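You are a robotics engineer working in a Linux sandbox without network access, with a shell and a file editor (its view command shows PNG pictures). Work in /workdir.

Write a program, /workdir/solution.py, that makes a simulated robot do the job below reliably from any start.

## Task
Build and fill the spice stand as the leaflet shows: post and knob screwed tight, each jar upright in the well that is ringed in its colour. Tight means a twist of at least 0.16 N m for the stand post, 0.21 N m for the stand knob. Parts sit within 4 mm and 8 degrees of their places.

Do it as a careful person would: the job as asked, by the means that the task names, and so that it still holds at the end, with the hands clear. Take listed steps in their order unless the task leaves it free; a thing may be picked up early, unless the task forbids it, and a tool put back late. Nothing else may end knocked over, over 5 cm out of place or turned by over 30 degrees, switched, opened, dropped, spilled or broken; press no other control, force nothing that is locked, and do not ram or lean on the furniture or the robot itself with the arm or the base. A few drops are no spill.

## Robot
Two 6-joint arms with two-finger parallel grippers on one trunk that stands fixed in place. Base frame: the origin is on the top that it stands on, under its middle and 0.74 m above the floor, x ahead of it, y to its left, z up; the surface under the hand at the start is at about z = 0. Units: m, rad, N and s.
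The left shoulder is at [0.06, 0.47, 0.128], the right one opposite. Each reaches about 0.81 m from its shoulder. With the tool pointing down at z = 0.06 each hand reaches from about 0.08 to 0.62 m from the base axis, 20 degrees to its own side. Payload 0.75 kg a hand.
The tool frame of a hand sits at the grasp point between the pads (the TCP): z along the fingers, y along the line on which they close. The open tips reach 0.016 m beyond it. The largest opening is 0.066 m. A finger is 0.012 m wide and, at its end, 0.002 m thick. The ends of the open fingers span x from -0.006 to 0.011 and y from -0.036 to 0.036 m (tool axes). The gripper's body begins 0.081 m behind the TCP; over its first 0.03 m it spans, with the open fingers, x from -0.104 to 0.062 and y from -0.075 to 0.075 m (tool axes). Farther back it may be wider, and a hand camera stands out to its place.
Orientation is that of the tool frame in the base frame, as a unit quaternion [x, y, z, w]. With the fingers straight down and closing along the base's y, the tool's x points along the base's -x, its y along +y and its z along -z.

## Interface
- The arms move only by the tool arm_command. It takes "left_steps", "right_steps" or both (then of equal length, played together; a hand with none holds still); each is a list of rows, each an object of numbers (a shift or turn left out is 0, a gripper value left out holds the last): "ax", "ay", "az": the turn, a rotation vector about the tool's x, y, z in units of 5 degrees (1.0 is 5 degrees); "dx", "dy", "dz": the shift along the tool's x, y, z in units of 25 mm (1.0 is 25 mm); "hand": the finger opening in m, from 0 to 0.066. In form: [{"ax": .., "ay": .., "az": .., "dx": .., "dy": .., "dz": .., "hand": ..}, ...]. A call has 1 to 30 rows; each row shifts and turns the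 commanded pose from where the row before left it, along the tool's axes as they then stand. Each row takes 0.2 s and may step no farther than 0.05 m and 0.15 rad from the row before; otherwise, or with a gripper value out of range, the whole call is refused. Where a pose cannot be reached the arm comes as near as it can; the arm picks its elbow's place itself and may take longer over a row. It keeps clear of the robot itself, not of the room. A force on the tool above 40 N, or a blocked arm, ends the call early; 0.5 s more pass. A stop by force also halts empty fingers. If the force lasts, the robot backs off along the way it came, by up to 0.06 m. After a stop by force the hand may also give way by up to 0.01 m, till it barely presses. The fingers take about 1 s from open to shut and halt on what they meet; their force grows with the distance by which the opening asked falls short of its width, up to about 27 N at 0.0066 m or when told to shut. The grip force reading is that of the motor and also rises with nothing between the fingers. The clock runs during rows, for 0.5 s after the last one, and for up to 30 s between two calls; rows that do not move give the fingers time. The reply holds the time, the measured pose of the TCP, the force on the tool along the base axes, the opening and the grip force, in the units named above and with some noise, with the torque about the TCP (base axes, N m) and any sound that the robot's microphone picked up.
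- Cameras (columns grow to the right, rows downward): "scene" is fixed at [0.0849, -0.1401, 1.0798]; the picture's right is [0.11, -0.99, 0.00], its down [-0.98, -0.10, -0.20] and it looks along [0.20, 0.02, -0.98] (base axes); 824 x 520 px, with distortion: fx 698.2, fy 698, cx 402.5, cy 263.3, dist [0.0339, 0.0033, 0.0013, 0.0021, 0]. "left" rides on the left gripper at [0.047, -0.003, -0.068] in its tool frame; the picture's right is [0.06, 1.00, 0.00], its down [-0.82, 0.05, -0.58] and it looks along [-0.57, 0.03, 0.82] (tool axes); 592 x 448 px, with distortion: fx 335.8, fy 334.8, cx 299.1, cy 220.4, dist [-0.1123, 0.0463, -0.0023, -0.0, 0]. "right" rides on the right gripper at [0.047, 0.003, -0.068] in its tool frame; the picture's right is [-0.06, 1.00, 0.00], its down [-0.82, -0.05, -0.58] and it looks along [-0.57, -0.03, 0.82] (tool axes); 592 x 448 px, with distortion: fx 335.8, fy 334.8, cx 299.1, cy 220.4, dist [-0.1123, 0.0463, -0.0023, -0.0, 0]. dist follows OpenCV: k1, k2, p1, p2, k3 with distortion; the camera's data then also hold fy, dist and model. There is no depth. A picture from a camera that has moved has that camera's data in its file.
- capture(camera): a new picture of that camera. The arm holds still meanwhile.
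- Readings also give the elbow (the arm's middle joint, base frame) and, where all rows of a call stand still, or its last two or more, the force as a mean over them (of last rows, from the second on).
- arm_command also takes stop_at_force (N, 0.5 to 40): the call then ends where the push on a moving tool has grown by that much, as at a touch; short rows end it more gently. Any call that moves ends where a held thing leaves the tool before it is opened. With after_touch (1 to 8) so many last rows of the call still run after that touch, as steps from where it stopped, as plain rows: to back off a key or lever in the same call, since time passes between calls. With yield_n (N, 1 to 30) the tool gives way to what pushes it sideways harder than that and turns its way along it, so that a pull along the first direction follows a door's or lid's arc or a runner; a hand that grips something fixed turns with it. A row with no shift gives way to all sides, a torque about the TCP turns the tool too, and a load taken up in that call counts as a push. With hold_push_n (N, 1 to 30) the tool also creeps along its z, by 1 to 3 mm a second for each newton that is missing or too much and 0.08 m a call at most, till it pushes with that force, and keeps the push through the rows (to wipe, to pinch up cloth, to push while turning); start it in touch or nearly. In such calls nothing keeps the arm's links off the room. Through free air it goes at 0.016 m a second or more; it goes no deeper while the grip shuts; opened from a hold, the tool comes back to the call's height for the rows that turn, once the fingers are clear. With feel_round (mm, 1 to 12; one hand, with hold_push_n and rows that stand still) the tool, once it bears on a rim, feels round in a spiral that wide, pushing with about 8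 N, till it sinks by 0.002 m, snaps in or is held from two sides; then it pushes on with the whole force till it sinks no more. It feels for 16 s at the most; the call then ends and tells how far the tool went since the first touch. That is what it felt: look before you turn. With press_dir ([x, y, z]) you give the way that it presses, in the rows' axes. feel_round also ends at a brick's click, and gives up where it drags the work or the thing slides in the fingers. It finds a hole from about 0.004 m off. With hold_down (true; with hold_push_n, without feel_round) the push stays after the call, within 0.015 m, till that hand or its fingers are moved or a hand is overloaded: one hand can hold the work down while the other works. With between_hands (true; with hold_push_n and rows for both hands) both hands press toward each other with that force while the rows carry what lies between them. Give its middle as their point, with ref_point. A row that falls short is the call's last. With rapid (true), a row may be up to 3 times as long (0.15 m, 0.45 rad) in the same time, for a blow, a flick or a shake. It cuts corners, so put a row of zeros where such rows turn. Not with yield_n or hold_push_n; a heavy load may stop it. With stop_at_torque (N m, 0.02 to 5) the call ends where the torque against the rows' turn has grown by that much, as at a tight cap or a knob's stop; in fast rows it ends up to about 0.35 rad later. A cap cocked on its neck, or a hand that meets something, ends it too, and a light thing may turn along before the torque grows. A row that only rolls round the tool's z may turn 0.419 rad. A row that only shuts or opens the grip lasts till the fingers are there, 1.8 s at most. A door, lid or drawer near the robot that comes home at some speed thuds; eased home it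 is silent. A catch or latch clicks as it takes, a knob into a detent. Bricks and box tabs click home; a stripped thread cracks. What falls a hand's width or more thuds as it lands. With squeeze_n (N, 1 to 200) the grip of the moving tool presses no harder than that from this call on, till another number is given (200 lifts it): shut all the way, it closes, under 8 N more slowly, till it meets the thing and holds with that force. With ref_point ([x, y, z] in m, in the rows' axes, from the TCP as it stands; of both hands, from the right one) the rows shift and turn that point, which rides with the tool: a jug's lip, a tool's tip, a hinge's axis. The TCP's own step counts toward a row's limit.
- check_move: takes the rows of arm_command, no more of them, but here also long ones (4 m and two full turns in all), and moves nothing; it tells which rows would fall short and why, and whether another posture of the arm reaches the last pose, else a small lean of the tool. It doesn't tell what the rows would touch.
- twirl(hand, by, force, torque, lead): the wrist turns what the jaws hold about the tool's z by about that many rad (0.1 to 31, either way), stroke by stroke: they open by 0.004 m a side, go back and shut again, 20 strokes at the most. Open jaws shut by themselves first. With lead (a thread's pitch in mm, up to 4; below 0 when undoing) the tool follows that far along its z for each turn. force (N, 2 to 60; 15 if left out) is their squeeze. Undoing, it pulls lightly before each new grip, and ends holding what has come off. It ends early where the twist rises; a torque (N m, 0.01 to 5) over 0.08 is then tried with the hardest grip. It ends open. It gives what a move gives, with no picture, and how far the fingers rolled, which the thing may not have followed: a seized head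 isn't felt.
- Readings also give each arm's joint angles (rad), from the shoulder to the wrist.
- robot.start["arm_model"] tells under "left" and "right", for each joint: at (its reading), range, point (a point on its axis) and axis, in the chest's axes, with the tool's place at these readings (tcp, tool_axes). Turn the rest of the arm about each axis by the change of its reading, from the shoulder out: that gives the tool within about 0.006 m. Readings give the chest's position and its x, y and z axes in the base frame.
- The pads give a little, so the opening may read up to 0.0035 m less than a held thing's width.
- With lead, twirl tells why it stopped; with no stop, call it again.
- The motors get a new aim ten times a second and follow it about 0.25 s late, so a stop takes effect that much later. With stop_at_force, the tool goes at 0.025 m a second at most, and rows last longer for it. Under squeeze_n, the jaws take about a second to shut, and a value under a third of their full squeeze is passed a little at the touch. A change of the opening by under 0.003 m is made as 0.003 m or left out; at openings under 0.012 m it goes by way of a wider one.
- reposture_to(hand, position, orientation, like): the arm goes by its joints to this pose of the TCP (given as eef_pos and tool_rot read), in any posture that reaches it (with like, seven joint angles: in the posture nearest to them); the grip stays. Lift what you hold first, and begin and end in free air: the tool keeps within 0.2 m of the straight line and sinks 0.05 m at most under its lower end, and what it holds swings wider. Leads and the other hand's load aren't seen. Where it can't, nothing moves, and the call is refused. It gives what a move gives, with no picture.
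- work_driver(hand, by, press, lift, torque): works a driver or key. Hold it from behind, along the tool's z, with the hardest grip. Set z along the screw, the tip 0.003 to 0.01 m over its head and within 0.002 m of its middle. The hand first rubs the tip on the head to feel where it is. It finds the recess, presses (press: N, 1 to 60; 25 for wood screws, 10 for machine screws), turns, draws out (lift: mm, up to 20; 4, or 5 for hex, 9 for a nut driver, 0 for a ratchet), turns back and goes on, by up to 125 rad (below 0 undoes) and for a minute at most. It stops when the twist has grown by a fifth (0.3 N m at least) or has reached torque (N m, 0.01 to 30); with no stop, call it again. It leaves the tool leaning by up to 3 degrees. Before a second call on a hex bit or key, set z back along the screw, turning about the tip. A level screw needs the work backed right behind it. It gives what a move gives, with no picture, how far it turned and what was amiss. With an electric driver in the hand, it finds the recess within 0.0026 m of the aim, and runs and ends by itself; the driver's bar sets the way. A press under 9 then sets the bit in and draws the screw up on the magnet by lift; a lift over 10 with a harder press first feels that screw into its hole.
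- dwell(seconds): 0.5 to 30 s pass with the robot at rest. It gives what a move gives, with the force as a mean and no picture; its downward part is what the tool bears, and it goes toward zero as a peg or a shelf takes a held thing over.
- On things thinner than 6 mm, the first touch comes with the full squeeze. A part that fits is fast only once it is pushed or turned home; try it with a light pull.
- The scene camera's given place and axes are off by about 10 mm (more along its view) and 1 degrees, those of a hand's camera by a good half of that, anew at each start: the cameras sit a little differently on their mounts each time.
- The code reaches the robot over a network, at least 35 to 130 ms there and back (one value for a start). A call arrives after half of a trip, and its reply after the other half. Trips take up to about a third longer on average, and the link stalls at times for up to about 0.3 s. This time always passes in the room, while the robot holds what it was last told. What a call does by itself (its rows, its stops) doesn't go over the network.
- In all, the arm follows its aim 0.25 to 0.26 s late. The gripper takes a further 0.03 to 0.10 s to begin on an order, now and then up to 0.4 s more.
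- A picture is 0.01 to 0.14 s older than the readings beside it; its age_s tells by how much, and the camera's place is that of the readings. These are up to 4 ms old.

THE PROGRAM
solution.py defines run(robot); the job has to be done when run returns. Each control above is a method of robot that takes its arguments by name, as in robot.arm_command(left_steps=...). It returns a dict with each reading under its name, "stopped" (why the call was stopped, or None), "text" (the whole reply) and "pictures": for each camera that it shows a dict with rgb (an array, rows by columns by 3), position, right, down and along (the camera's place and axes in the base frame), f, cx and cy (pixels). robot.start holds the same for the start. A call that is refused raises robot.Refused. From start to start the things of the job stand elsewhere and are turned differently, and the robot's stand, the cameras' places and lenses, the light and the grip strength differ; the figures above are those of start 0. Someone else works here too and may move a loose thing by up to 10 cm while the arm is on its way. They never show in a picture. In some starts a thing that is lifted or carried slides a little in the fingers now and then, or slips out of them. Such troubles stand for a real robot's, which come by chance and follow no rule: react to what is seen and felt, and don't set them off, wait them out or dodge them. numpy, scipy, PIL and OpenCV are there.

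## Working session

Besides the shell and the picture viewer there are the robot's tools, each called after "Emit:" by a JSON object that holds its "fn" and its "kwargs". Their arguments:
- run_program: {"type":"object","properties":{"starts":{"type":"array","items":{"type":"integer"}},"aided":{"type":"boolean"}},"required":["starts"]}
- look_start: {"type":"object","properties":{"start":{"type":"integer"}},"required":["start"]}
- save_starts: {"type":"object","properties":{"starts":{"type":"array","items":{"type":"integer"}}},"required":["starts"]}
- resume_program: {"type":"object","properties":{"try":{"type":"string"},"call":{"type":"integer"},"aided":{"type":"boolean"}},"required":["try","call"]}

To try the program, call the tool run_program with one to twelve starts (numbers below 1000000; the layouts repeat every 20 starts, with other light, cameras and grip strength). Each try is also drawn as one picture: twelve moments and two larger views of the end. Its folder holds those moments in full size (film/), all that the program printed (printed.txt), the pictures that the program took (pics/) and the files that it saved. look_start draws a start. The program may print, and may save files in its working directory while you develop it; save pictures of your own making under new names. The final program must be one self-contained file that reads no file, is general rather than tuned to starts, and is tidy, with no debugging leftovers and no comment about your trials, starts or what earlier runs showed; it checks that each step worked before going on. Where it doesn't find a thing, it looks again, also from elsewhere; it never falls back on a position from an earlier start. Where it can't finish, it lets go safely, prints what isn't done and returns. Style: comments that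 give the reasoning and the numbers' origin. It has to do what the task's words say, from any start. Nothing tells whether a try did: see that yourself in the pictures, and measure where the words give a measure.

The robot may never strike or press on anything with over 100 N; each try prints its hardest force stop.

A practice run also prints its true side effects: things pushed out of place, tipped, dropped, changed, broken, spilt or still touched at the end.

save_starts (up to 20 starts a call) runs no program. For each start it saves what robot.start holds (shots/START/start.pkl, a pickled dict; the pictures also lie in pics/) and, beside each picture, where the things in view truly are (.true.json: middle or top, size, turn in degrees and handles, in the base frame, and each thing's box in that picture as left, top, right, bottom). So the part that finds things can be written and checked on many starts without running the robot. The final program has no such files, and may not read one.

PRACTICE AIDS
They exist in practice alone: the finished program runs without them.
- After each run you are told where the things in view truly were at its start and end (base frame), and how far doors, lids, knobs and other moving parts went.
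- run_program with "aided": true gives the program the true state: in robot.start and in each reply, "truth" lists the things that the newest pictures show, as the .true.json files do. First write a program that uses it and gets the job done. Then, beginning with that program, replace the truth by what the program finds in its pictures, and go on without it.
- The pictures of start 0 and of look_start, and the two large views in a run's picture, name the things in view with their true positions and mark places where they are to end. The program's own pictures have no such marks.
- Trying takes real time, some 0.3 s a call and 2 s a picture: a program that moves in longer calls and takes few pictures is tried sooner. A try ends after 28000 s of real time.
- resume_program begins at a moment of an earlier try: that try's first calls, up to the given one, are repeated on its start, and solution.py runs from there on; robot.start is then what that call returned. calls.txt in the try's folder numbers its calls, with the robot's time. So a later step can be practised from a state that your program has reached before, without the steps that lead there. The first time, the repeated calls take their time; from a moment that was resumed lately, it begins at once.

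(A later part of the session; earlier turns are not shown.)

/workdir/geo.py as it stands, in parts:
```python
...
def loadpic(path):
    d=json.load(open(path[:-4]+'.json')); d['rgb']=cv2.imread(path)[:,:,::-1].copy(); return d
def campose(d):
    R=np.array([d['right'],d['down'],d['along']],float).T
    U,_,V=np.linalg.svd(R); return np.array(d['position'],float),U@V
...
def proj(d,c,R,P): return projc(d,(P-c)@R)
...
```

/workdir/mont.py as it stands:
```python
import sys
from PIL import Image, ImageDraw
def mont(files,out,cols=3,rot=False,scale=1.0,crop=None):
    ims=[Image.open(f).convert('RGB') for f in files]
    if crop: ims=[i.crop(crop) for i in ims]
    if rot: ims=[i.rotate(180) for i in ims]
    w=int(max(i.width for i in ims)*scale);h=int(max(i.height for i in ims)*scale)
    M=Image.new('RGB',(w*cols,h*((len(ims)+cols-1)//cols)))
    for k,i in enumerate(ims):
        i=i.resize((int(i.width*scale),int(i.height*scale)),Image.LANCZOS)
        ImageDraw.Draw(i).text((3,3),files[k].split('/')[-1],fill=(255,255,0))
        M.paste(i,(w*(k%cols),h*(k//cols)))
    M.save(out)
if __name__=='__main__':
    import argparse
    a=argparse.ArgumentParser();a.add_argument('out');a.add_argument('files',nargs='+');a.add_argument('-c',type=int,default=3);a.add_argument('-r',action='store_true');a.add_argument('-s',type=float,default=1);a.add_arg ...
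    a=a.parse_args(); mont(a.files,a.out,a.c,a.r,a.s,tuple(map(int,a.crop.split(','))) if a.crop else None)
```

View /workdir/tmp/a.png

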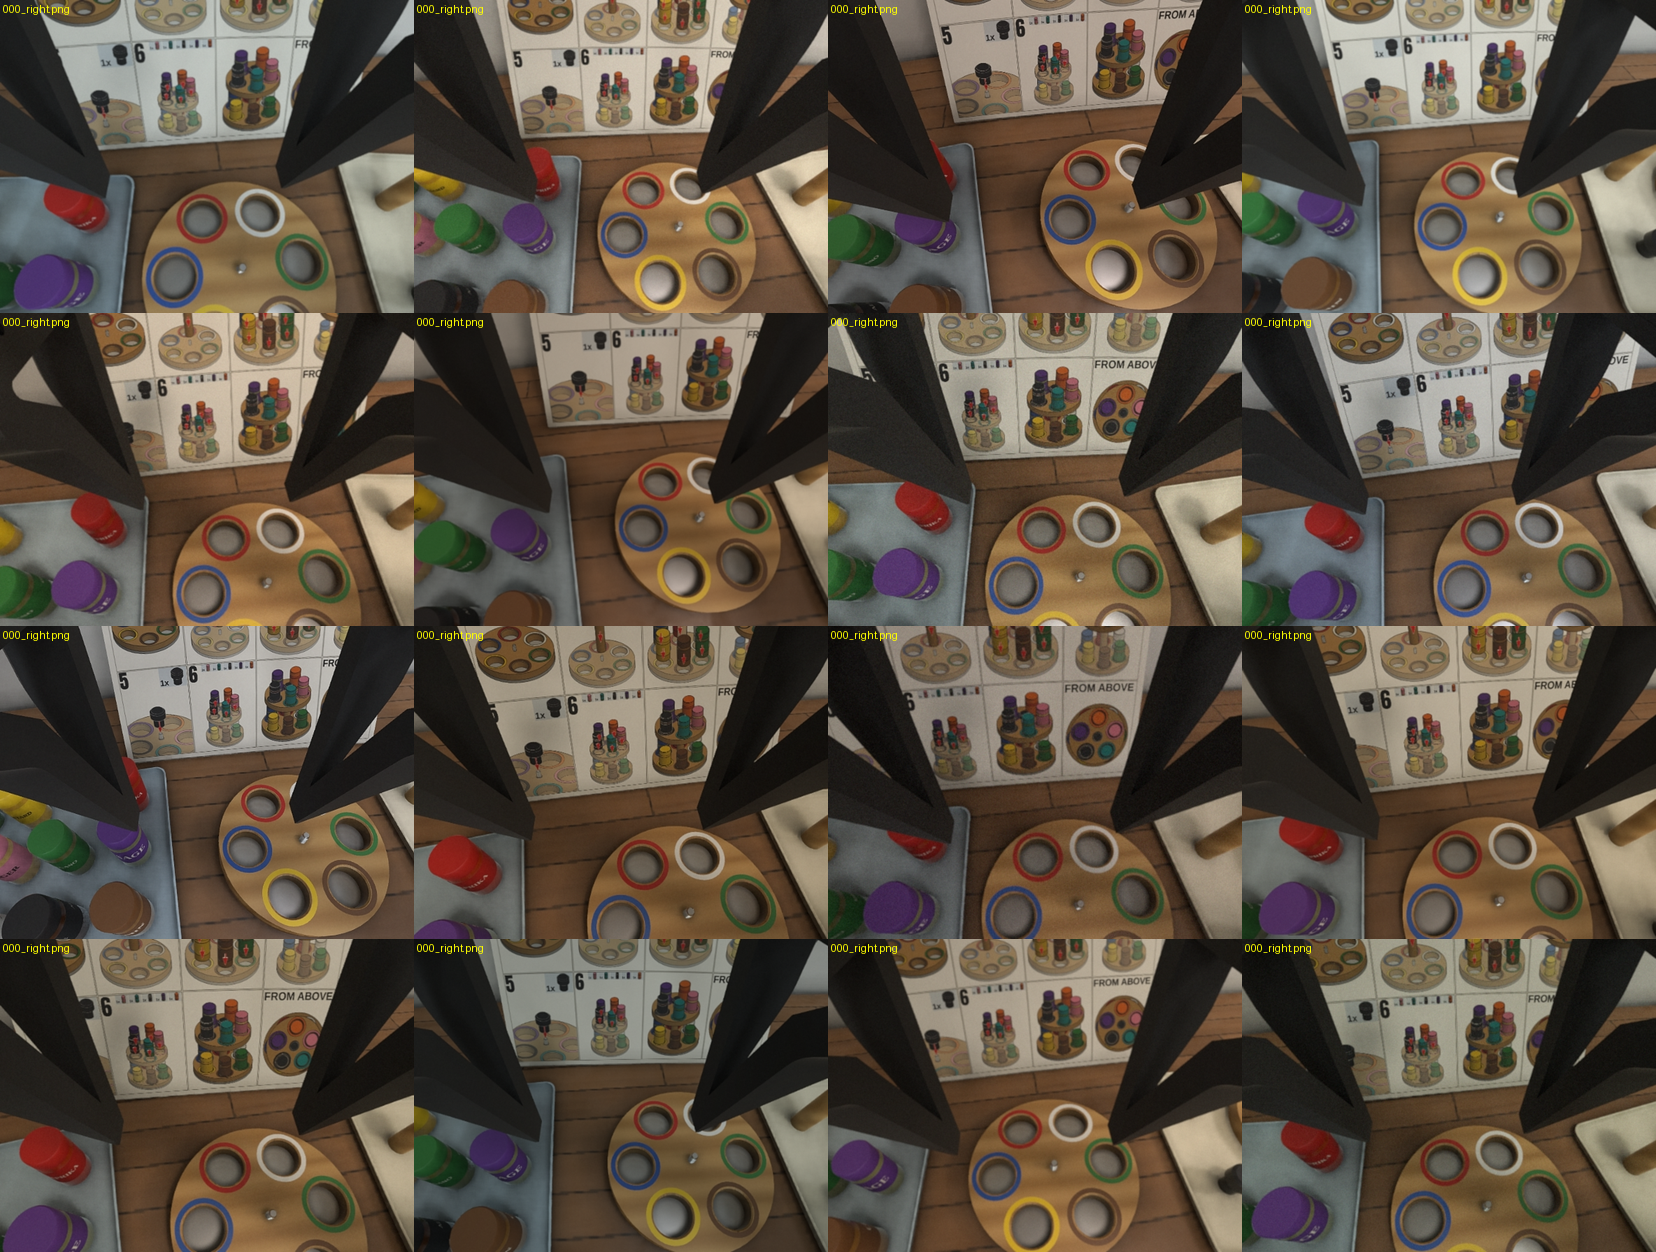

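View /workdir/tmp/b.png

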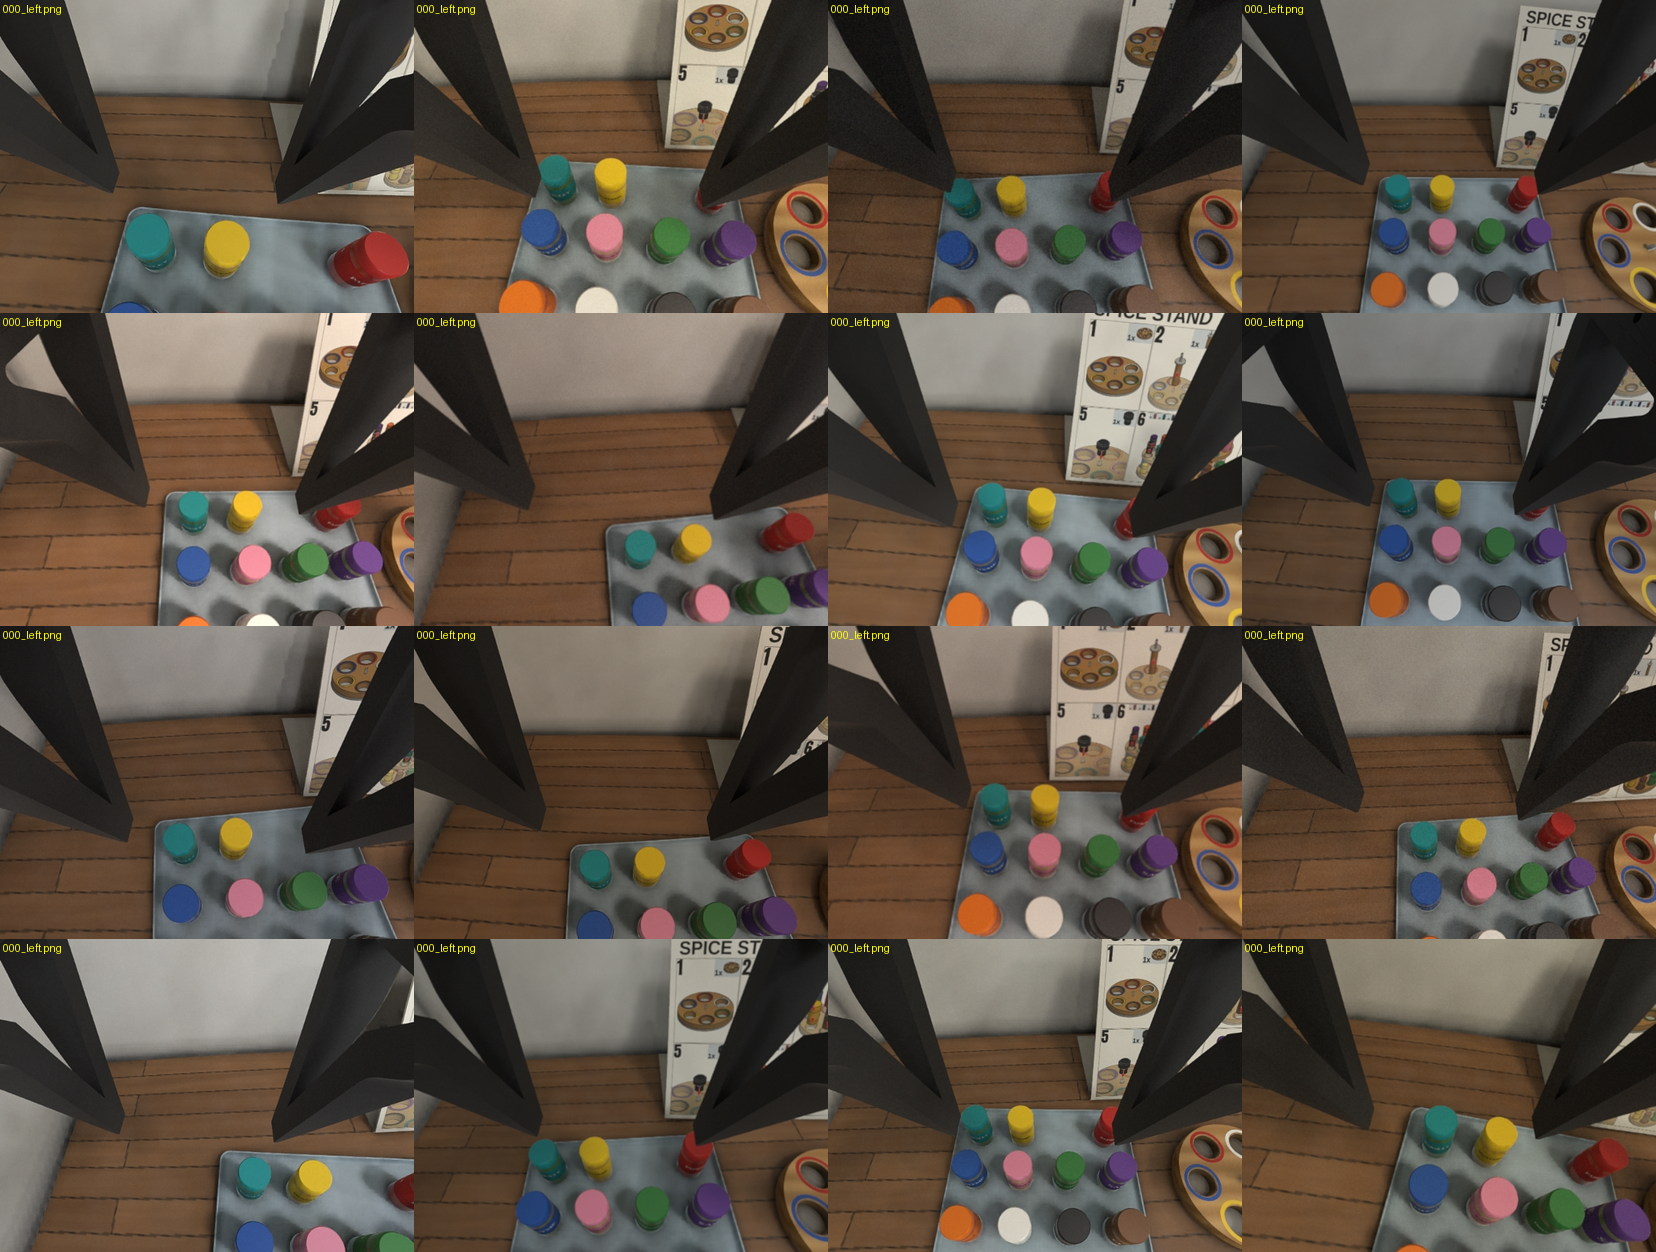

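```bash
cd /workdir; cat > m1.py <<'EOF'
from geo import *
P='runs/003_start4/pics/'
def prof(img,uv,n,w,st=0.25):
    s=np.arange(-w,w+1e-6,st); t=np.c_[-n[:,1],n[:,0]]
    o=0
    for k in (-1,0,1):
        q=(uv[:,None]+k*t[:,None]+s[None,:,None]*n[:,None]).astype(np.float32)
        o=o+cv2.remap(img,q[...,0],q[...,1],cv2.INTER_CUBIC,borderValue=(np.nan,)*3)
    return s,o/3
def edges(img,uv,n,w):
    s,p=prof(img,uv,n,w+1)
    g=np.linalg.norm(p[:,8:]-p[:,:-8],axis=2); s=s[4:-4]
    g=np.nan_to_num(g); i=g.argmax(1); ok=(i>0)&(i<len(s)-1)&(g.max(1)>12)
    i=np.clip(i,1,len(s)-2);a=np.arange(len(i))
    d=0.5*(g[a,i-1]-g[a,i+1])/(g[a,i-1]-2*g[a,i]+g[a,i+1]-1e-9)
    return s[i]+d*0.25,ok
def model(g,n,a0):
    pr,ro,ri,rim=g
    P=[];T=[];L=[]
    a=np.linspace(0,2*np.pi,48,endpoint=False)
    for k in range(n):
        b=np.radians(a0+360*k/n); c=pr*np.array([np.cos(b),np.sin(b),0])
        for j,r in enumerate((ro,ri)):
            P.append(c+r*np.c_[np.cos(a),np.sin(a),0*a]);T.append(np.c_[-np.sin(a),np.cos(a),0*a]);L+= [j]*48
    a=np.linspace(0,2*np.pi,120,endpoint=False)
    P.append(rim*np.c_[np.cos(a),np.sin(a),0*a]);T.append(np.c_[-np.sin(a),np.cos(a),0*a]);L+=[2]*120
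    return np.vstack(P),np.vstack(T),np.array(L)
# ring centres clicked in the rectified views (0.5 mm/px about the true middle)
sets={'foot':(6,0,0.098,[0.0675,0.0285,0.0235],(0.332,-0.062,0.03),{'011_right':{0:(406,268),1:(329,154),2:(192,164),3:(130,288)},'014_right':{0:(406,256),1:(328,141),2:(189,151),3:(126,276),4:(201,393)},'016_right':{0:(411,257),1:(335,145),2:(203,157),3:(141,278),4:(213,389),5:(348,380)}}),
'tier':(5,18,0.088,[0.0565,0.0285,0.0235],(0.33,-0.396,0.024),{'020_right':{0:(339,190),1:(201,168),2:(136,293),4:(362,329)},'022_right':{0:(343,181),1:(201,158),2:(133,285),4:(367,323)},'024_right':{0:(369,186),1:(226,166),2:(163,290),3:(263,388)}})}
for name,(n,a0,rim,g,ctr,views) in sets.items():
  for vn,cl in views.items():
    d=loadpic(P+vn+'.png');c,R=campose(d);img=d['rgb'].astype(np.float32)
    W=np.array([[ctr[0]+0.13-v*0.0005,ctr[1]+0.13-u*0.0005,ctr[2]] for u,v in cl.values()])
    O=np.array([[g[0]*np.cos(np.radians(a0+360*k/n)),g[0]*np.sin(np.radians(a0+360*k/n)),0] for k in cl])
    uv=proj(d,c,R,W)
    x=np.r_[0,0,np.radians(-86 if n==6 else -63),ctr]
    f=lambda x,O: proj(d,c,R,Ro.from_rotvec(x[:3]).apply(O)+x[3:6])
    x=least_squares(lambda x:np.r_[(f(x,O)-uv).ravel(),x[:2]*10],x).x
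    x=np.r_[x,g]
    for w in (4,3,2,2,1.5):
        Pm,T,L=model([*x[6:],rim],n,a0); u=f(x,Pm); t=f(x,Pm+1e-4*T)-u; t/=np.linalg.norm(t,axis=1)[:,None]; nn=np.c_[t[:,1],-t[:,0]]
        s,ok=edges(img,u,nn,w); e=u+s[:,None]*nn
        res=lambda x:((f(x,model([*x[6:],rim],n,a0)[0])-e)*nn).sum(1)[ok]
        x=least_squares(res,x,loss='cauchy',f_scale=0.3).x
    r=res(x); Rw=Ro.from_rotvec(x[:3])
    print(name,vn,'geom',x[6:]*1000,'pos',(x[3:6]-ctr)*1000,'normal',np.degrees(Rw.apply([0,0,1])[:2]),'yaw',Rw.as_euler('zyx',degrees=True)[0].round(2),'med',[np.median(abs(r[L[ok]==j])).round(2) for j in range(3)],ok.sum())
    big=cv2.resize(d['rgb'],None,fx=3,fy=3,interpolation=cv2.INTER_CUBIC)
    for q in f(x,model([*x[6:],rim],n,a0)[0]): cv2.circle(big,tuple(np.round((q+.5)*3-.5).astype(int).tolist()),1,(0,255,255),-1)
    cv2.imwrite(f'tmp/{vn}.png',big[::-1,::-1,::-1])
EOF
python3 m1.py
```

```text
foot 011_right geom [66.1018 28.4635 23.2356] pos [-9.3775 -5.3559 10.5604] normal [1.3908 0.7989] yaw -86.02 med [np.float64(0.08), np.float64(0.21), np.float64(0.05)] 423
foot 014_right geom [66.1556 28.4845 23.2413] pos [-7.2332 -4.4923  9.2001] normal [1.2354 0.8566] yaw -86.28 med [np.float64(0.07), np.float64(0.17), np.float64(0.08)] 550
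foot 016_right geom [66.0423 28.401  23.2006] pos [ -8.0506 -10.4418   4.1309] normal [0.7879 1.1685] yaw -86.63 med [np.float64(0.09), np.float64(0.17), np.float64(0.22)] 608
tier 020_right geom [57.1094 28.4447 23.2944] pos [-10.2769   3.2436  11.7808] normal [ 1.4906 -0.1294] yaw -63.0 med [np.float64(0.07), np.float64(0.19), np.float64(0.1)] 496
tier 022_right geom [57.1575 28.4859 23.2715] pos [-8.5354  2.7161 11.492 ] normal [ 1.3945 -0.0894] yaw -63.16 med [np.float64(0.08), np.float64(0.17), np.float64(0.09)] 471
tier 024_right geom [56.9996 28.3872 23.2096] pos [-12.1635  -2.9664   9.5323] normal [1.045 1.002] yaw -63.43 med [np.float64(0.06), np.float64(0.22), np.float64(0.26)] 355
```

View /workdir/tmp/022_right.png

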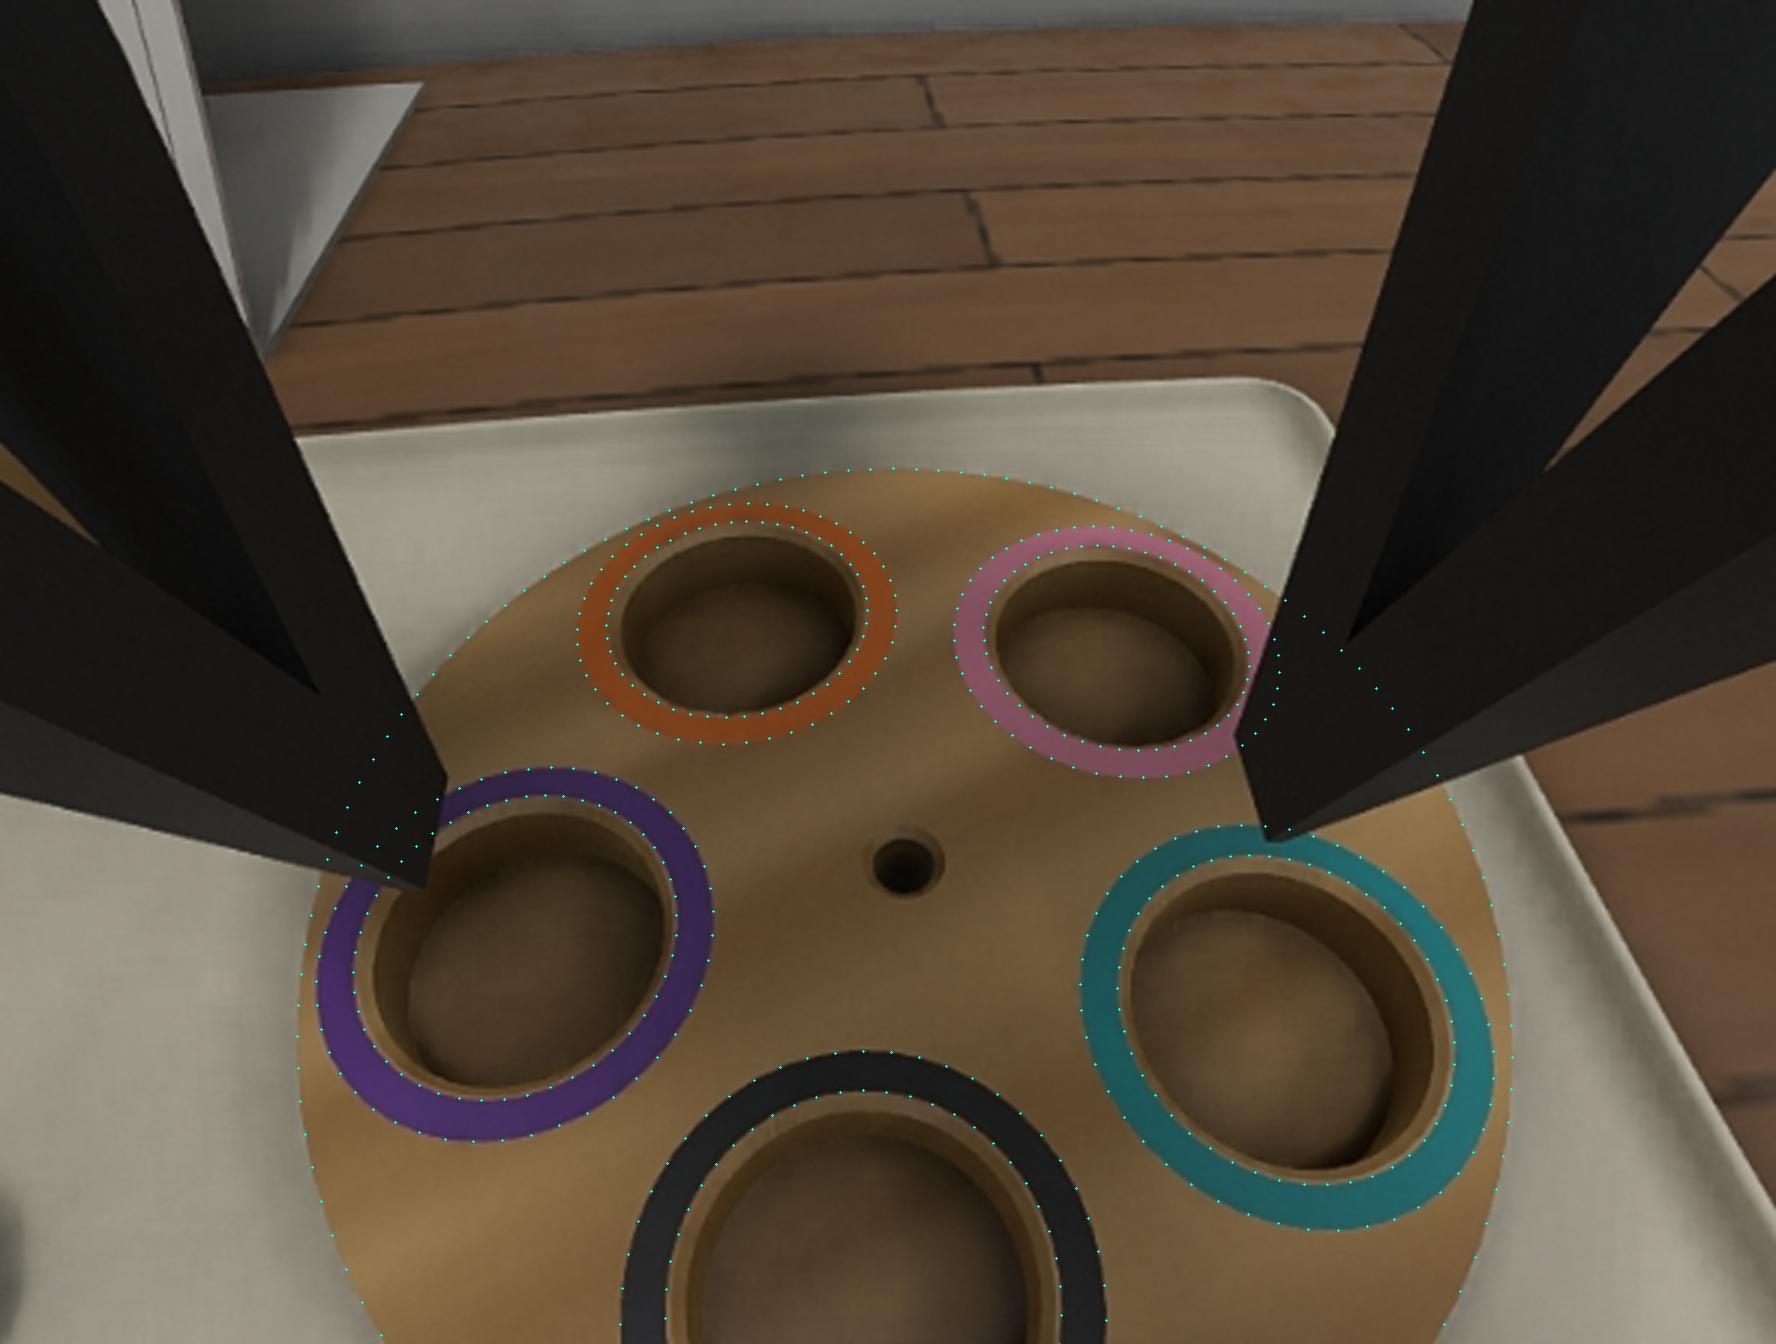

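```bash
cd /workdir; cat > kin.py <<'EOF'
from geo import *
def rz(a): c,s=np.cos(a),np.sin(a); return np.array([[c,-s,0],[s,c,0],[0,0,1.]])
def ry(a): c,s=np.cos(a),np.sin(a); return np.array([[c,0,s],[0,1,0],[-s,0,c]])
SH={'left':np.array([0.06,0.47,0.128]),'right':np.array([0.06,-0.47,0.128])}
L1=np.hypot(0.05955,0.3);A1=np.arctan2(0.05955,0.3);L2=0.3;L3=0.1997
def fk(h,q,all=False):
    R1=rz(q[0]);R2=R1@ry(q[1]);e=SH[h]+R2@[0.05955,0,0.3];R3=R2@ry(q[2]);w=e+R3[:,2]*L2
    R4=R3@rz(q[3]);R5=R4@ry(q[4]);R6=R5@rz(q[5]);p=w+R6[:,2]*L3
    if all: return p,R6,np.array([SH[h],SH[h],e,w,w,w]),np.array([R1[:,2],R2[:,1],R3[:,1],R4[:,2],R5[:,1],R6[:,2]])
    return p,R6
def ik(h,p,R):
    w=p-R[:,2]*L3-SH[h];D=np.linalg.norm(w);q0=np.arctan2(w[1],w[0])
    b=np.arccos(np.clip((D*D-L1*L1-L2*L2)/(2*L1*L2),-1,1))
    u=np.arccos(w[2]/D)-np.arctan2(L2*np.sin(b),L1+L2*np.cos(b))
    M=(rz(q0)@ry(u+b)).T@R
    return np.array([q0,u-A1,b+A1,np.arctan2(M[1,2],M[0,2]),np.arccos(M[2,2]),np.arctan2(M[2,1],-M[2,0])]),D
def pose(r,h):
    return np.array(r[h+'_eef_pos']), Ro.from_quat(r[h+'_tool_rot']).as_matrix()
def down(yaw, tilt=0.0):
    return rz(np.radians(yaw))@ry(-np.radians(tilt))@np.diag([-1,1,-1.])
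def rows(p0,R0,p1,R1,step=0.03,rs=0.13):
    rv=Ro.from_matrix(R0.T@R1).as_rotvec()
    n=int(max(1,np.ceil(np.linalg.norm(p1-p0)/step),np.ceil(np.linalg.norm(rv)/rs)))
    out=[];R=R0
    for i in range(n):
        d=R.T@(p1-p0)/n/0.025; a=np.degrees(rv/n)/5
        out.append(dict(dx=d[0],dy=d[1],dz=d[2],ax=a[0],ay=a[1],az=a[2]))
        R=R@Ro.from_rotvec(rv/n).as_matrix()
    return [{k:float(v) for k,v in o.items()} for o in out]
EOF
python3 -c "
from kin import *
L=pickle.load(open('runs/003_start4/log.pkl','rb'))
for e in L:
    if e[0]=='go':
        _,h,p,R,r=e
        q=np.delete(r[h+'_joint angles'],2)*([-1,1,1,-1,1,-1] if h=='left' else 1)
        pm,Rm=pose(r,h); pf,Rf=fk(h,q)
        print(h,'fk',Rm.T@(pm-pf)*1000,np.degrees(Ro.from_matrix(Rf.T@Rm).as_rotvec()).round(1),'q-qcmd',((q-ik(h,p,R)[0])*1000).round(0),q,ik(h,p,R)[1].round(3))
"
```

```text
right fk [ 0.1645  0.045  -0.2732] [-0.  -0.1 -0. ] q-qcmd [ -8.  -6.  14.  -7.  -7. -10.] [ 0.777  0.089  1.293 -0.007  1.761  0.426] 0.519
right fk [-0.2795 -0.2836 -0.2867] [-0.1 -0.1  0.1] q-qcmd [ 2. -7.  5. -3.  5. -2.] [ 0.846  0.187  1.281 -0.33   1.386  0.857] 0.52
right fk [-0.3576  0.0346 -0.2007] [-0.1 -0.1  0. ] q-qcmd [  9.  -7.  -3. -11.   6.  11.] [ 0.719  0.241  1.431 -0.319  1.145  0.806] 0.493
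right fk [-0.4621  0.217  -0.2868] [-0.1 -0.2  0.2] q-qcmd [ -0. -49. 108.  -3. -52.  17.] [ 0.944  0.913  0.304 -0.356  1.655  0.864] 0.606
right fk [-0.154  -0.2271 -0.2987] [-0.  -0.1  0.1] q-qcmd [  6.  44. -16. -16.   5.   9.] [ 0.937  0.508  0.99  -0.016  1.676  0.417] 0.557
right fk [ 0.0164 -0.4475  0.4902] [0.1 0.2 0.1] q-qcmd [  2.  40. -14. -14.  11.   7.] [ 1.021  0.415  1.403 -0.014  1.361  0.503] 0.496
right fk [-0.0813  0.3844  0.5177] [-0.1 -0.1  0.1] q-qcmd [  1.  29. -10. -15.  13.   7.] [ 1.122  0.075  1.991 -0.215  0.798  0.55 ] 0.375
right fk [-0.5511  0.2641 -0.2876] [ 0.1 -0.1 -0.1] q-qcmd [  7. -14.  32. -14. -16.   6.] [ 1.059  0.134  1.442 -0.014  1.567  0.36 ] 0.498
right fk [ 0.2484 -0.1641  0.0371] [ 0. -0. -0.] q-qcmd [11. 15. -3. -5. -4.  8.] [ 0.333 -0.33   2.016 -0.005  1.464  0.33 ] 0.371
right fk [ 0.2166 -0.3107 -0.0384] [ 0.  -0.1 -0. ] q-qcmd [  3.  -4. -15.  -5.   3.   8.] [ 0.325 -0.251  2.265 -0.005  1.112  0.33 ] 0.306
right fk [-0.0667 -0.1754  0.421 ] [ 0.1 -0.  -0. ] q-qcmd [-0. -5.  9. -4. -1.  4.] [ 0.977 -0.304  2.199 -0.333  1.072  1.114] 0.329
right fk [ 0.0067 -0.3498  0.1014] [ 0.1 -0.1  0. ] q-qcmd [-13.  -8.  -8.  -2.   6.  -7.] [ 1.279 -0.274  2.473 -0.67   0.895  1.705] 0.252
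right fk [ 0.2079  0.0248 -0.0239] [ 0.  -0.   0.1] q-qcmd [ 10.  -8.   2. -14.  -1.   8.] [ 0.845 -0.253  1.93  -0.014  1.457  0.843] 0.392
right fk [ 0.0149 -0.3076 -0.1082] [0.  0.  0.1] q-qcmd [  4.  -1.  15. -14.  -7.  11.] [ 1.023  0.346  1.206 -0.014  1.597 -0.541] 0.532
left fk [-0.1736  0.3364  0.3039] [-0.   0.1 -0.1] q-qcmd [ -5.  15. -14.   2.  18.  -7.] [-0.686 -0.278  1.892  0.002  1.546 -0.688] 0.398
left fk [-0.1633 -0.0318  0.5703] [ 0.1 -0.  -0.1] q-qcmd [ -7. -12.  10.  18.  -1. -17.] [-0.712 -0.278  1.986 -0.684  0.984  1.114] 0.381
right fk [ 0.5092 -0.2544 -0.1209] [ 0.1 -0.  -0. ] q-qcmd [  4.   6.  -1. -14.   3.  -0.] [ 1.023  0.353  1.19  -0.014  1.607  1.019] 0.532
```

```bash
cd /workdir; cat > exp.py <<'EOF'
from kin import *
class Bot:
    def __init__(s,robot):
        s.robot=robot;s.r=robot.start;s.cmd={h:pose(s.r,h) for h in ('left','right')};s.log=[];s.truth={}
        s.upd(s.r)
    def upd(s,r):
        for t in r.get('truth',[]): s.truth[t['name'].split()[0] if t['name'].endswith('jar') else t['name'].split()[-1]]=t
    def at(s,n): return np.array(s.truth[n]['centre'])
    def call(s,name,**k):
        s.r=getattr(s.robot,name)(**k); s.upd(s.r); return s.r
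    def go(s,h,p,R,step=0.03,**k):
        p=np.array(p,float); rw=rows(*s.cmd[h],p,R,step)
        while rw:
            s.call('arm_command',**{h+'_steps':rw[:30]},**k); rw=rw[30:]
        s.cmd[h]=(p,R)
        s.log.append(('go',h,p,R,{k:v for k,v in s.r.items() if k not in('pictures','truth')}))
        if s.r['stopped']: print('STOP',s.r['stopped'])
    def grip(s,h,g,**k):
        s.call('arm_command',**{h+'_steps':[dict(hand=g),{}]},**k)
    def cap(s,c,tag=''):
        q=s.robot.capture(camera=c); s.upd(q)
        s.log.append(('cap',c,tag,q['pictures'][c],{k:v for k,v in s.r.items() if k not in('pictures','truth')},dict(s.truth)))
        return q['pictures'][c]
    def save(s): pickle.dump(s.log,open('log.pkl','wb'))
EOF
cat > solution.py <<'EOF'
import sys; sys.path.insert(0,'/workdir')
from exp import *
def run(robot):
    b=Bot(robot); F=b.at('foot'); rng=np.random.default_rng(1)
    for h in ('left','right'):
        p,R=b.cmd[h]; b.go(h,[p[0],p[1],max(p[2],0.24)],R)
    park={'left':[0.25,0.42,0.26],'right':[0.25,-0.42,0.26]}
    for h in ('left','right'):
        b.go(h,park[h],down(0))
    for h in ('left','right'):
        b.go(h,[0.33,park[h][1]*0.85,0.28],down(0,35))
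        for g in (0.066,0.05,0.035,0.02,0.0):
            b.grip(h,g); b.cap(h,'finger')
        b.grip(h,0.066)
        b.go(h,park[h],down(0))
    for h,N in (('right',22),('left',12)):
        n=0
        while n<N:
            yaw=rng.uniform(-60,170) if h=='right' else rng.uniform(-150,30); tilt=rng.uniform(-20,30); z=rng.uniform(0.17,0.28) 
            R=down(yaw,tilt); a=np.radians(tilt+rng.uniform(12,28))
            cam=np.array([0.047,0,-0.068]); hd=np.array([np.cos(np.radians(yaw)),np.sin(np.radians(yaw)),0])
            cz=z+(R@cam)[2]; p=F*[1,1,0]-hd*(cz-0.03)*np.tan(a)-(R@cam); p[2]=z
            q,D=ik(h,p,R)
            if D>0.59 or abs(q[5])>2.9 or q[4]>2.1 or p[0]>0.38 or p[0]<0.17 or (z<0.2 and p[1]<F[1]-0.1): continue
            p0,R0=b.cmd[h]; 
            q0=ik(h,p0,R0)[0]
            if abs(q0[5]-q[5])>2.5: continue
            b.go(h,p,R); b.cap(h,'foot'); n+=1
        b.go(h,[0.25,park[h][1]*0.5,0.26],down(0))
        b.go(h,park[h],down(0))
    # close-ups
    for n in ('orange','black','brown'):
        J=b.at(n)
        for d,z,t in ((0.03,0.15,0),(0,0.11,0),(0.04,0.12,20)):
            b.go('left',[J[0]-d,J[1],z],down(0,t)); b.cap('left',n)
        b.go('left',[J[0]-0.04,J[1],0.16],down(0,20))
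    J=b.at('orange'); b.go('left',[J[0]-0.1,J[1],0.16],down(0,30)); b.go('left',[J[0]-0.06,J[1],0.07],down(0,30)); b.cap('left','side')
    b.go('left',[J[0]-0.1,J[1],0.16],down(0,30));b.go('left',park['left'],down(0))
    Pp=b.at('post');K=b.at('knob')
    for d,z,t in ((0.03,0.21,0),(0,0.17,0),(0.05,0.14,10),(0.07,0.11,20)):
        b.go('right',[Pp[0]-d,Pp[1],z],down(0,t)); b.cap('right','post')
    for d,z,t in ((0.03,0.12,0),(0,0.07,0),(0.04,0.05,20)):
        b.go('right',[K[0]-d,K[1],z],down(0,t)); b.cap('right','knob')
    b.save()
EOF
```

```text
(no output)
```

Emit:
{"fn": "run_program", "kwargs": {"starts": [0,4,16,9], "aided": true}}

```text
start 0: the program ran to its end; ended at 140 s after 142 calls; force stops 0; side effects: tier tray is still touched; picture: runs/004_start0/film.png
truly, at the start (base frame, m): spice stand foot middle [0.332, -0.112, 0.022], turned -86.0 degrees; spice tier middle [0.34, -0.457, 0.014], turned -69.0 degrees; green oregano jar middle [0.322, 0.128, 0.042], turned -6.0 degrees; white sea salt jar middle [0.247, 0.2, 0.042], turned 1.0 degrees; red paprika jar middle [0.397, 0.056, 0.042], turned 8.0 degrees; blue thyme jar middle [0.322, 0.272, 0.042], turned 15.0 degrees; yellow mustard jar middle [0.397, 0.2, 0.042], turned -6.0 degrees; brown cumin jar middle [0.247, 0.056, 0.042], turned 1.0 degrees; orange cayenne jar middle [0.247, 0.272, 0.042], turned 8.0 degrees; purple sage jar middle [0.322, 0.056, 0.042], turned 15.0 degrees; black allspice jar middle [0.247, 0.128, 0.042], turned -6.0 degrees; teal parsley jar middle [0.397, 0.272, 0.042], turned 1.0 degrees; pink ginger jar middle [0.322, 0.2, 0.042], turned 8.0 degrees; stand post middle [0.404, -0.321, 0.074], turned -94.0 degrees; stand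 knob middle [0.294, -0.314, 0.023], turned -94.0 degrees; pale blue jar tray middle [0.322, 0.164, 0.006], turned -90.0 degrees
truly, at the end (base frame, m): spice stand foot middle [0.332, -0.112, 0.022], turned -86.0 degrees; spice tier middle [0.34, -0.457, 0.014], turned -69.0 degrees; green oregano jar middle [0.322, 0.128, 0.042], turned -6.0 degrees; white sea salt jar middle [0.247, 0.2, 0.042], turned 1.0 degrees; red paprika jar middle [0.397, 0.056, 0.042], turned 8.0 degrees; blue thyme jar middle [0.322, 0.272, 0.042], turned 15.0 degrees; yellow mustard jar middle [0.397, 0.2, 0.042], turned -6.0 degrees; brown cumin jar middle [0.247, 0.056, 0.042], turned 1.0 degrees; orange cayenne jar middle [0.247, 0.272, 0.042], turned 8.0 degrees; purple sage jar middle [0.322, 0.056, 0.042], turned 15.0 degrees; black allspice jar middle [0.247, 0.128, 0.042], turned -6.0 degrees; teal parsley jar middle [0.397, 0.272, 0.042], turned 1.0 degrees; pink ginger jar middle [0.322, 0.2, 0.042], turned 8.0 degrees; stand post middle [0.404, -0.321, 0.074], turned -94.0 degrees; stand knob middle [0.294, -0.314, 0.023], turned -94.0 degrees; cream parts tray middle [0.343, -0.417, 0.01], turned -94.0 degrees

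start 4: the program ran to its end; ended at 135 s after 142 calls; force stops 0; side effects: tier tray is still touched; picture: runs/004_start4/film.png
truly, at the start (base frame, m): spice stand foot middle [0.332, -0.062, 0.022], turned -86.0 degrees; spice tier middle [0.33, -0.396, 0.014], turned -63.0 degrees; green oregano jar middle [0.34, 0.226, 0.042], turned -4.0 degrees; white sea salt jar middle [0.262, 0.295, 0.042], turned 3.0 degrees; red paprika jar middle [0.418, 0.158, 0.042], turned 10.0 degrees; blue thyme jar middle [0.334, 0.37, 0.042], turned 17.0 degrees; yellow mustard jar middle [0.412, 0.302, 0.042], turned -4.0 degrees; brown cumin jar middle [0.268, 0.151, 0.042], turned 3.0 degrees; orange cayenne jar middle [0.259, 0.367, 0.042], turned 10.0 degrees; purple sage jar middle [0.343, 0.155, 0.042], turned 17.0 degrees; black allspice jar middle [0.265, 0.223, 0.042], turned -4.0 degrees; teal parsley jar middle [0.408, 0.374, 0.042], turned 3.0 degrees; pink ginger jar middle [0.337, 0.298, 0.042], turned 10.0 degrees; stand post middle [0.38, -0.254, 0.074], turned -88.0 degrees; stand knob middle [0.27, -0.258, 0.023], turned -88.0 degrees; cream parts tray middle [0.329, -0.356, 0.01], turned -88.0 degrees
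truly, at the end (base frame, m): spice stand foot middle [0.332, -0.062, 0.022], turned -86.0 degrees; spice tier middle [0.33, -0.396, 0.014], turned -63.0 degrees; green oregano jar middle [0.34, 0.226, 0.042], turned -4.0 degrees; white sea salt jar middle [0.262, 0.295, 0.042], turned 3.0 degrees; red paprika jar middle [0.418, 0.158, 0.042], turned 10.0 degrees; blue thyme jar middle [0.334, 0.37, 0.042], turned 17.0 degrees; yellow mustard jar middle [0.412, 0.302, 0.042], turned -4.0 degrees; brown cumin jar middle [0.268, 0.151, 0.042], turned 3.0 degrees; orange cayenne jar middle [0.259, 0.367, 0.042], turned 10.0 degrees; purple sage jar middle [0.343, 0.155, 0.042], turned 17.0 degrees; black allspice jar middle [0.265, 0.223, 0.042], turned -4.0 degrees; teal parsley jar middle [0.408, 0.374, 0.042], turned 3.0 degrees; pink ginger jar middle [0.337, 0.298, 0.042], turned 10.0 degrees; stand post middle [0.381, -0.254, 0.074], turned -92.0 degrees; stand knob middle [0.27, -0.258, 0.023], turned -88.0 degrees; cream parts tray middle [0.329, -0.356, 0.01], turned -88.0 degrees
STOP stopped in row 8 (left hand): the arm was blocked (upper arm on something outside); the commanded pose is now the measured one

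start 16: the program ran to its end; ended at 148 s after 142 calls; force stops 0; side effects: none; picture: runs/004_start16/film.png
truly, at the start (base frame, m): spice stand foot middle [0.332, -0.012, 0.022], turned -86.0 degrees; spice tier middle [0.354, -0.366, 0.014], turned -64.0 degrees; green oregano jar middle [0.337, 0.267, 0.042], turned -6.0 degrees; white sea salt jar middle [0.262, 0.339, 0.042], turned 1.0 degrees; red paprika jar middle [0.412, 0.196, 0.042], turned 8.0 degrees; blue thyme jar middle [0.336, 0.411, 0.042], turned 15.0 degrees; yellow mustard jar middle [0.412, 0.34, 0.042], turned -6.0 degrees; brown cumin jar middle [0.262, 0.195, 0.042], turned 1.0 degrees; orange cayenne jar middle [0.261, 0.411, 0.042], turned 8.0 degrees; purple sage jar middle [0.337, 0.195, 0.042], turned 15.0 degrees; black allspice jar middle [0.262, 0.267, 0.042], turned -6.0 degrees; teal parsley jar middle [0.411, 0.412, 0.042], turned 1.0 degrees; pink ginger jar middle [0.337, 0.339, 0.042], turned 8.0 degrees; stand post middle [0.407, -0.225, 0.074], turned -89.0 degrees; stand knob middle [0.297, -0.227, 0.023], turned -89.0 degrees; pale blue jar tray middle [0.337, 0.303, 0.006], turned -90.0 degrees
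truly, at the end (base frame, m): spice stand foot middle [0.332, -0.012, 0.022], turned -86.0 degrees; spice tier middle [0.354, -0.366, 0.014], turned -64.0 degrees; green oregano jar middle [0.337, 0.267, 0.042], turned -6.0 degrees; white sea salt jar middle [0.262, 0.339, 0.042], turned 1.0 degrees; red paprika jar middle [0.412, 0.196, 0.042], turned 8.0 degrees; blue thyme jar middle [0.336, 0.411, 0.042], turned 15.0 degrees; yellow mustard jar middle [0.412, 0.34, 0.042], turned -6.0 degrees; brown cumin jar middle [0.262, 0.195, 0.042], turned 1.0 degrees; orange cayenne jar middle [0.261, 0.411, 0.042], turned 8.0 degrees; purple sage jar middle [0.337, 0.195, 0.042], turned 15.0 degrees; black allspice jar middle [0.262, 0.267, 0.042], turned -6.0 degrees; teal parsley jar middle [0.411, 0.412, 0.042], turned 1.0 degrees; pink ginger jar middle [0.337, 0.339, 0.042], turned 8.0 degrees; stand post middle [0.407, -0.226, 0.074], turned -95.0 degrees; stand knob middle [0.297, -0.227, 0.023], turned -89.0 degrees; cream parts tray middle [0.354, -0.326, 0.01], turned -89.0 degrees

start 9: the program ran to its end; ended at 135 s after 142 calls; force stops 1, the hardest at 40 N; side effects: none; picture: runs/004_start9/film.png
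truly, at the start (base frame, m): spice stand foot middle [0.332, -0.112, 0.022], turned -86.0 degrees; spice tier middle [0.339, -0.449, 0.014], turned -64.0 degrees; green oregano jar middle [0.332, 0.162, 0.042], turned 1.0 degrees; white sea salt jar middle [0.249, 0.225, 0.042], turned 8.0 degrees; red paprika jar middle [0.415, 0.099, 0.042], turned 15.0 degrees; blue thyme jar middle [0.315, 0.305, 0.042], turned 22.0 degrees; yellow mustard jar middle [0.398, 0.242, 0.042], turned 1.0 degrees; brown cumin jar middle [0.266, 0.082, 0.042], turned 8.0 degrees; orange cayenne jar middle [0.241, 0.296, 0.042], turned 15.0 degrees; purple sage jar middle [0.34, 0.09, 0.042], turned 22.0 degrees; black allspice jar middle [0.257, 0.153, 0.042], turned 1.0 degrees; teal parsley jar middle [0.39, 0.313, 0.042], turned 8.0 degrees; pink ginger jar middle [0.323, 0.233, 0.042], turned 15.0 degrees; stand post middle [0.392, -0.308, 0.074], turned -89.0 degrees; stand knob middle [0.282, -0.31, 0.023], turned -89.0 degrees; pale blue jar tray middle [0.328, 0.197, 0.006], turned -83.0 degrees
truly, at the end (base frame, m): spice stand foot middle [0.332, -0.112, 0.022], turned -86.0 degrees; spice tier middle [0.339, -0.449, 0.014], turned -64.0 degrees; green oregano jar middle [0.332, 0.162, 0.042], turned 1.0 degrees; white sea salt jar middle [0.221, 0.291, 0.024], turned 161.0 degrees; red paprika jar middle [0.415, 0.099, 0.042], turned 15.0 degrees; blue thyme jar middle [0.316, 0.305, 0.042], turned 22.0 degrees; yellow mustard jar middle [0.398, 0.242, 0.042], turned 1.0 degrees; brown cumin jar middle [0.265, 0.082, 0.042], turned 8.0 degrees; orange cayenne jar middle [0.269, 0.36, 0.029], turned -32.0 degrees; purple sage jar middle [0.34, 0.09, 0.042], turned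 22.0 degrees; black allspice jar middle [0.257, 0.153, 0.042], turned 0.0 degrees; teal parsley jar middle [0.39, 0.313, 0.042], turned 8.0 degrees; pink ginger jar middle [0.323, 0.233, 0.042], turned 15.0 degrees; stand post middle [0.392, -0.309, 0.074], turned -92.0 degrees; stand knob middle [0.282, -0.31, 0.023], turned -89.0 degrees; cream parts tray middle [0.339, -0.409, 0.01], turned -89.0 degrees
STOP stopped in row 1 (left hand): the arm was blocked (upper arm on something outside); the commanded pose is now the measured one
STOP stopped in row 4 (left hand): the force on the tool passed its limit at 40 N (the readings are from after the stop); the commanded pose is now the measured one
```

```bash
cd /workdir; ls runs; df -h . | tail -1
```

```text
002_start4
003_start4
004_start0
004_start16
004_start4
004_start9
/dev/vda        252G  1.8G   80G   3% /
```

```bash
cd /workdir; python3 -c "
from kin import *
for s in (0,4,16,9):
  L=pickle.load(open(f'runs/004_start{s}/log.pkl','rb'))
  el=[]
  for e in L:
    if e[0]=='go':
        _,h,p,R,r=e
        if h=='left': el.append(r['left_elbow'][1])
        if r['stopped']: print(s,r['time_s'],p,r[h+'_eef_pos'],r[h+'_joint angles'],r[h+'_elbow'],r['stopped'][:80])
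  print(s,np.sort(el)[-5:])
"; python3 mont.py tmp/a.png runs/004_start16/film/0[5-8]*.png -c 2
```

```text
0 [0.5031 0.5061 0.5229 0.532  0.538 ]
4 121.4 [0.159 0.367 0.16 ] [0.2028, 0.3265, 0.1515] [1.208, -0.679, 0.0, 2.482, -0.461, 1.185, 1.281] [0.0099, 0.6031, 0.3991] stopped in row 8 (left hand): the arm was blocked (upper arm on something outsid
4 [0.535  0.5459 0.5539 0.6009 0.6031]
16 [0.5539 0.569  0.5751 0.602  0.6048]
9 112.1 [0.227 0.153 0.15 ] [0.201, 0.2947, 0.1549] [1.18, -0.518, 0.0, 2.342, -0.346, 1.22, 1.285] [0.023, 0.56, 0.4179] stopped in row 1 (left hand): the arm was blocked (upper arm on something outsid
9 122.5 [0.181 0.296 0.07 ] [0.2706, 0.2235, 0.0238] [1.194, 0.068, 0.0, 2.402, -0.97, 0.691, 1.977] [0.089, 0.3959, 0.423] stopped in row 4 (left hand): the force on the tool passed its limit at 40 N (th
9 [0.5511 0.5518 0.5528 0.56   0.561 ]
```

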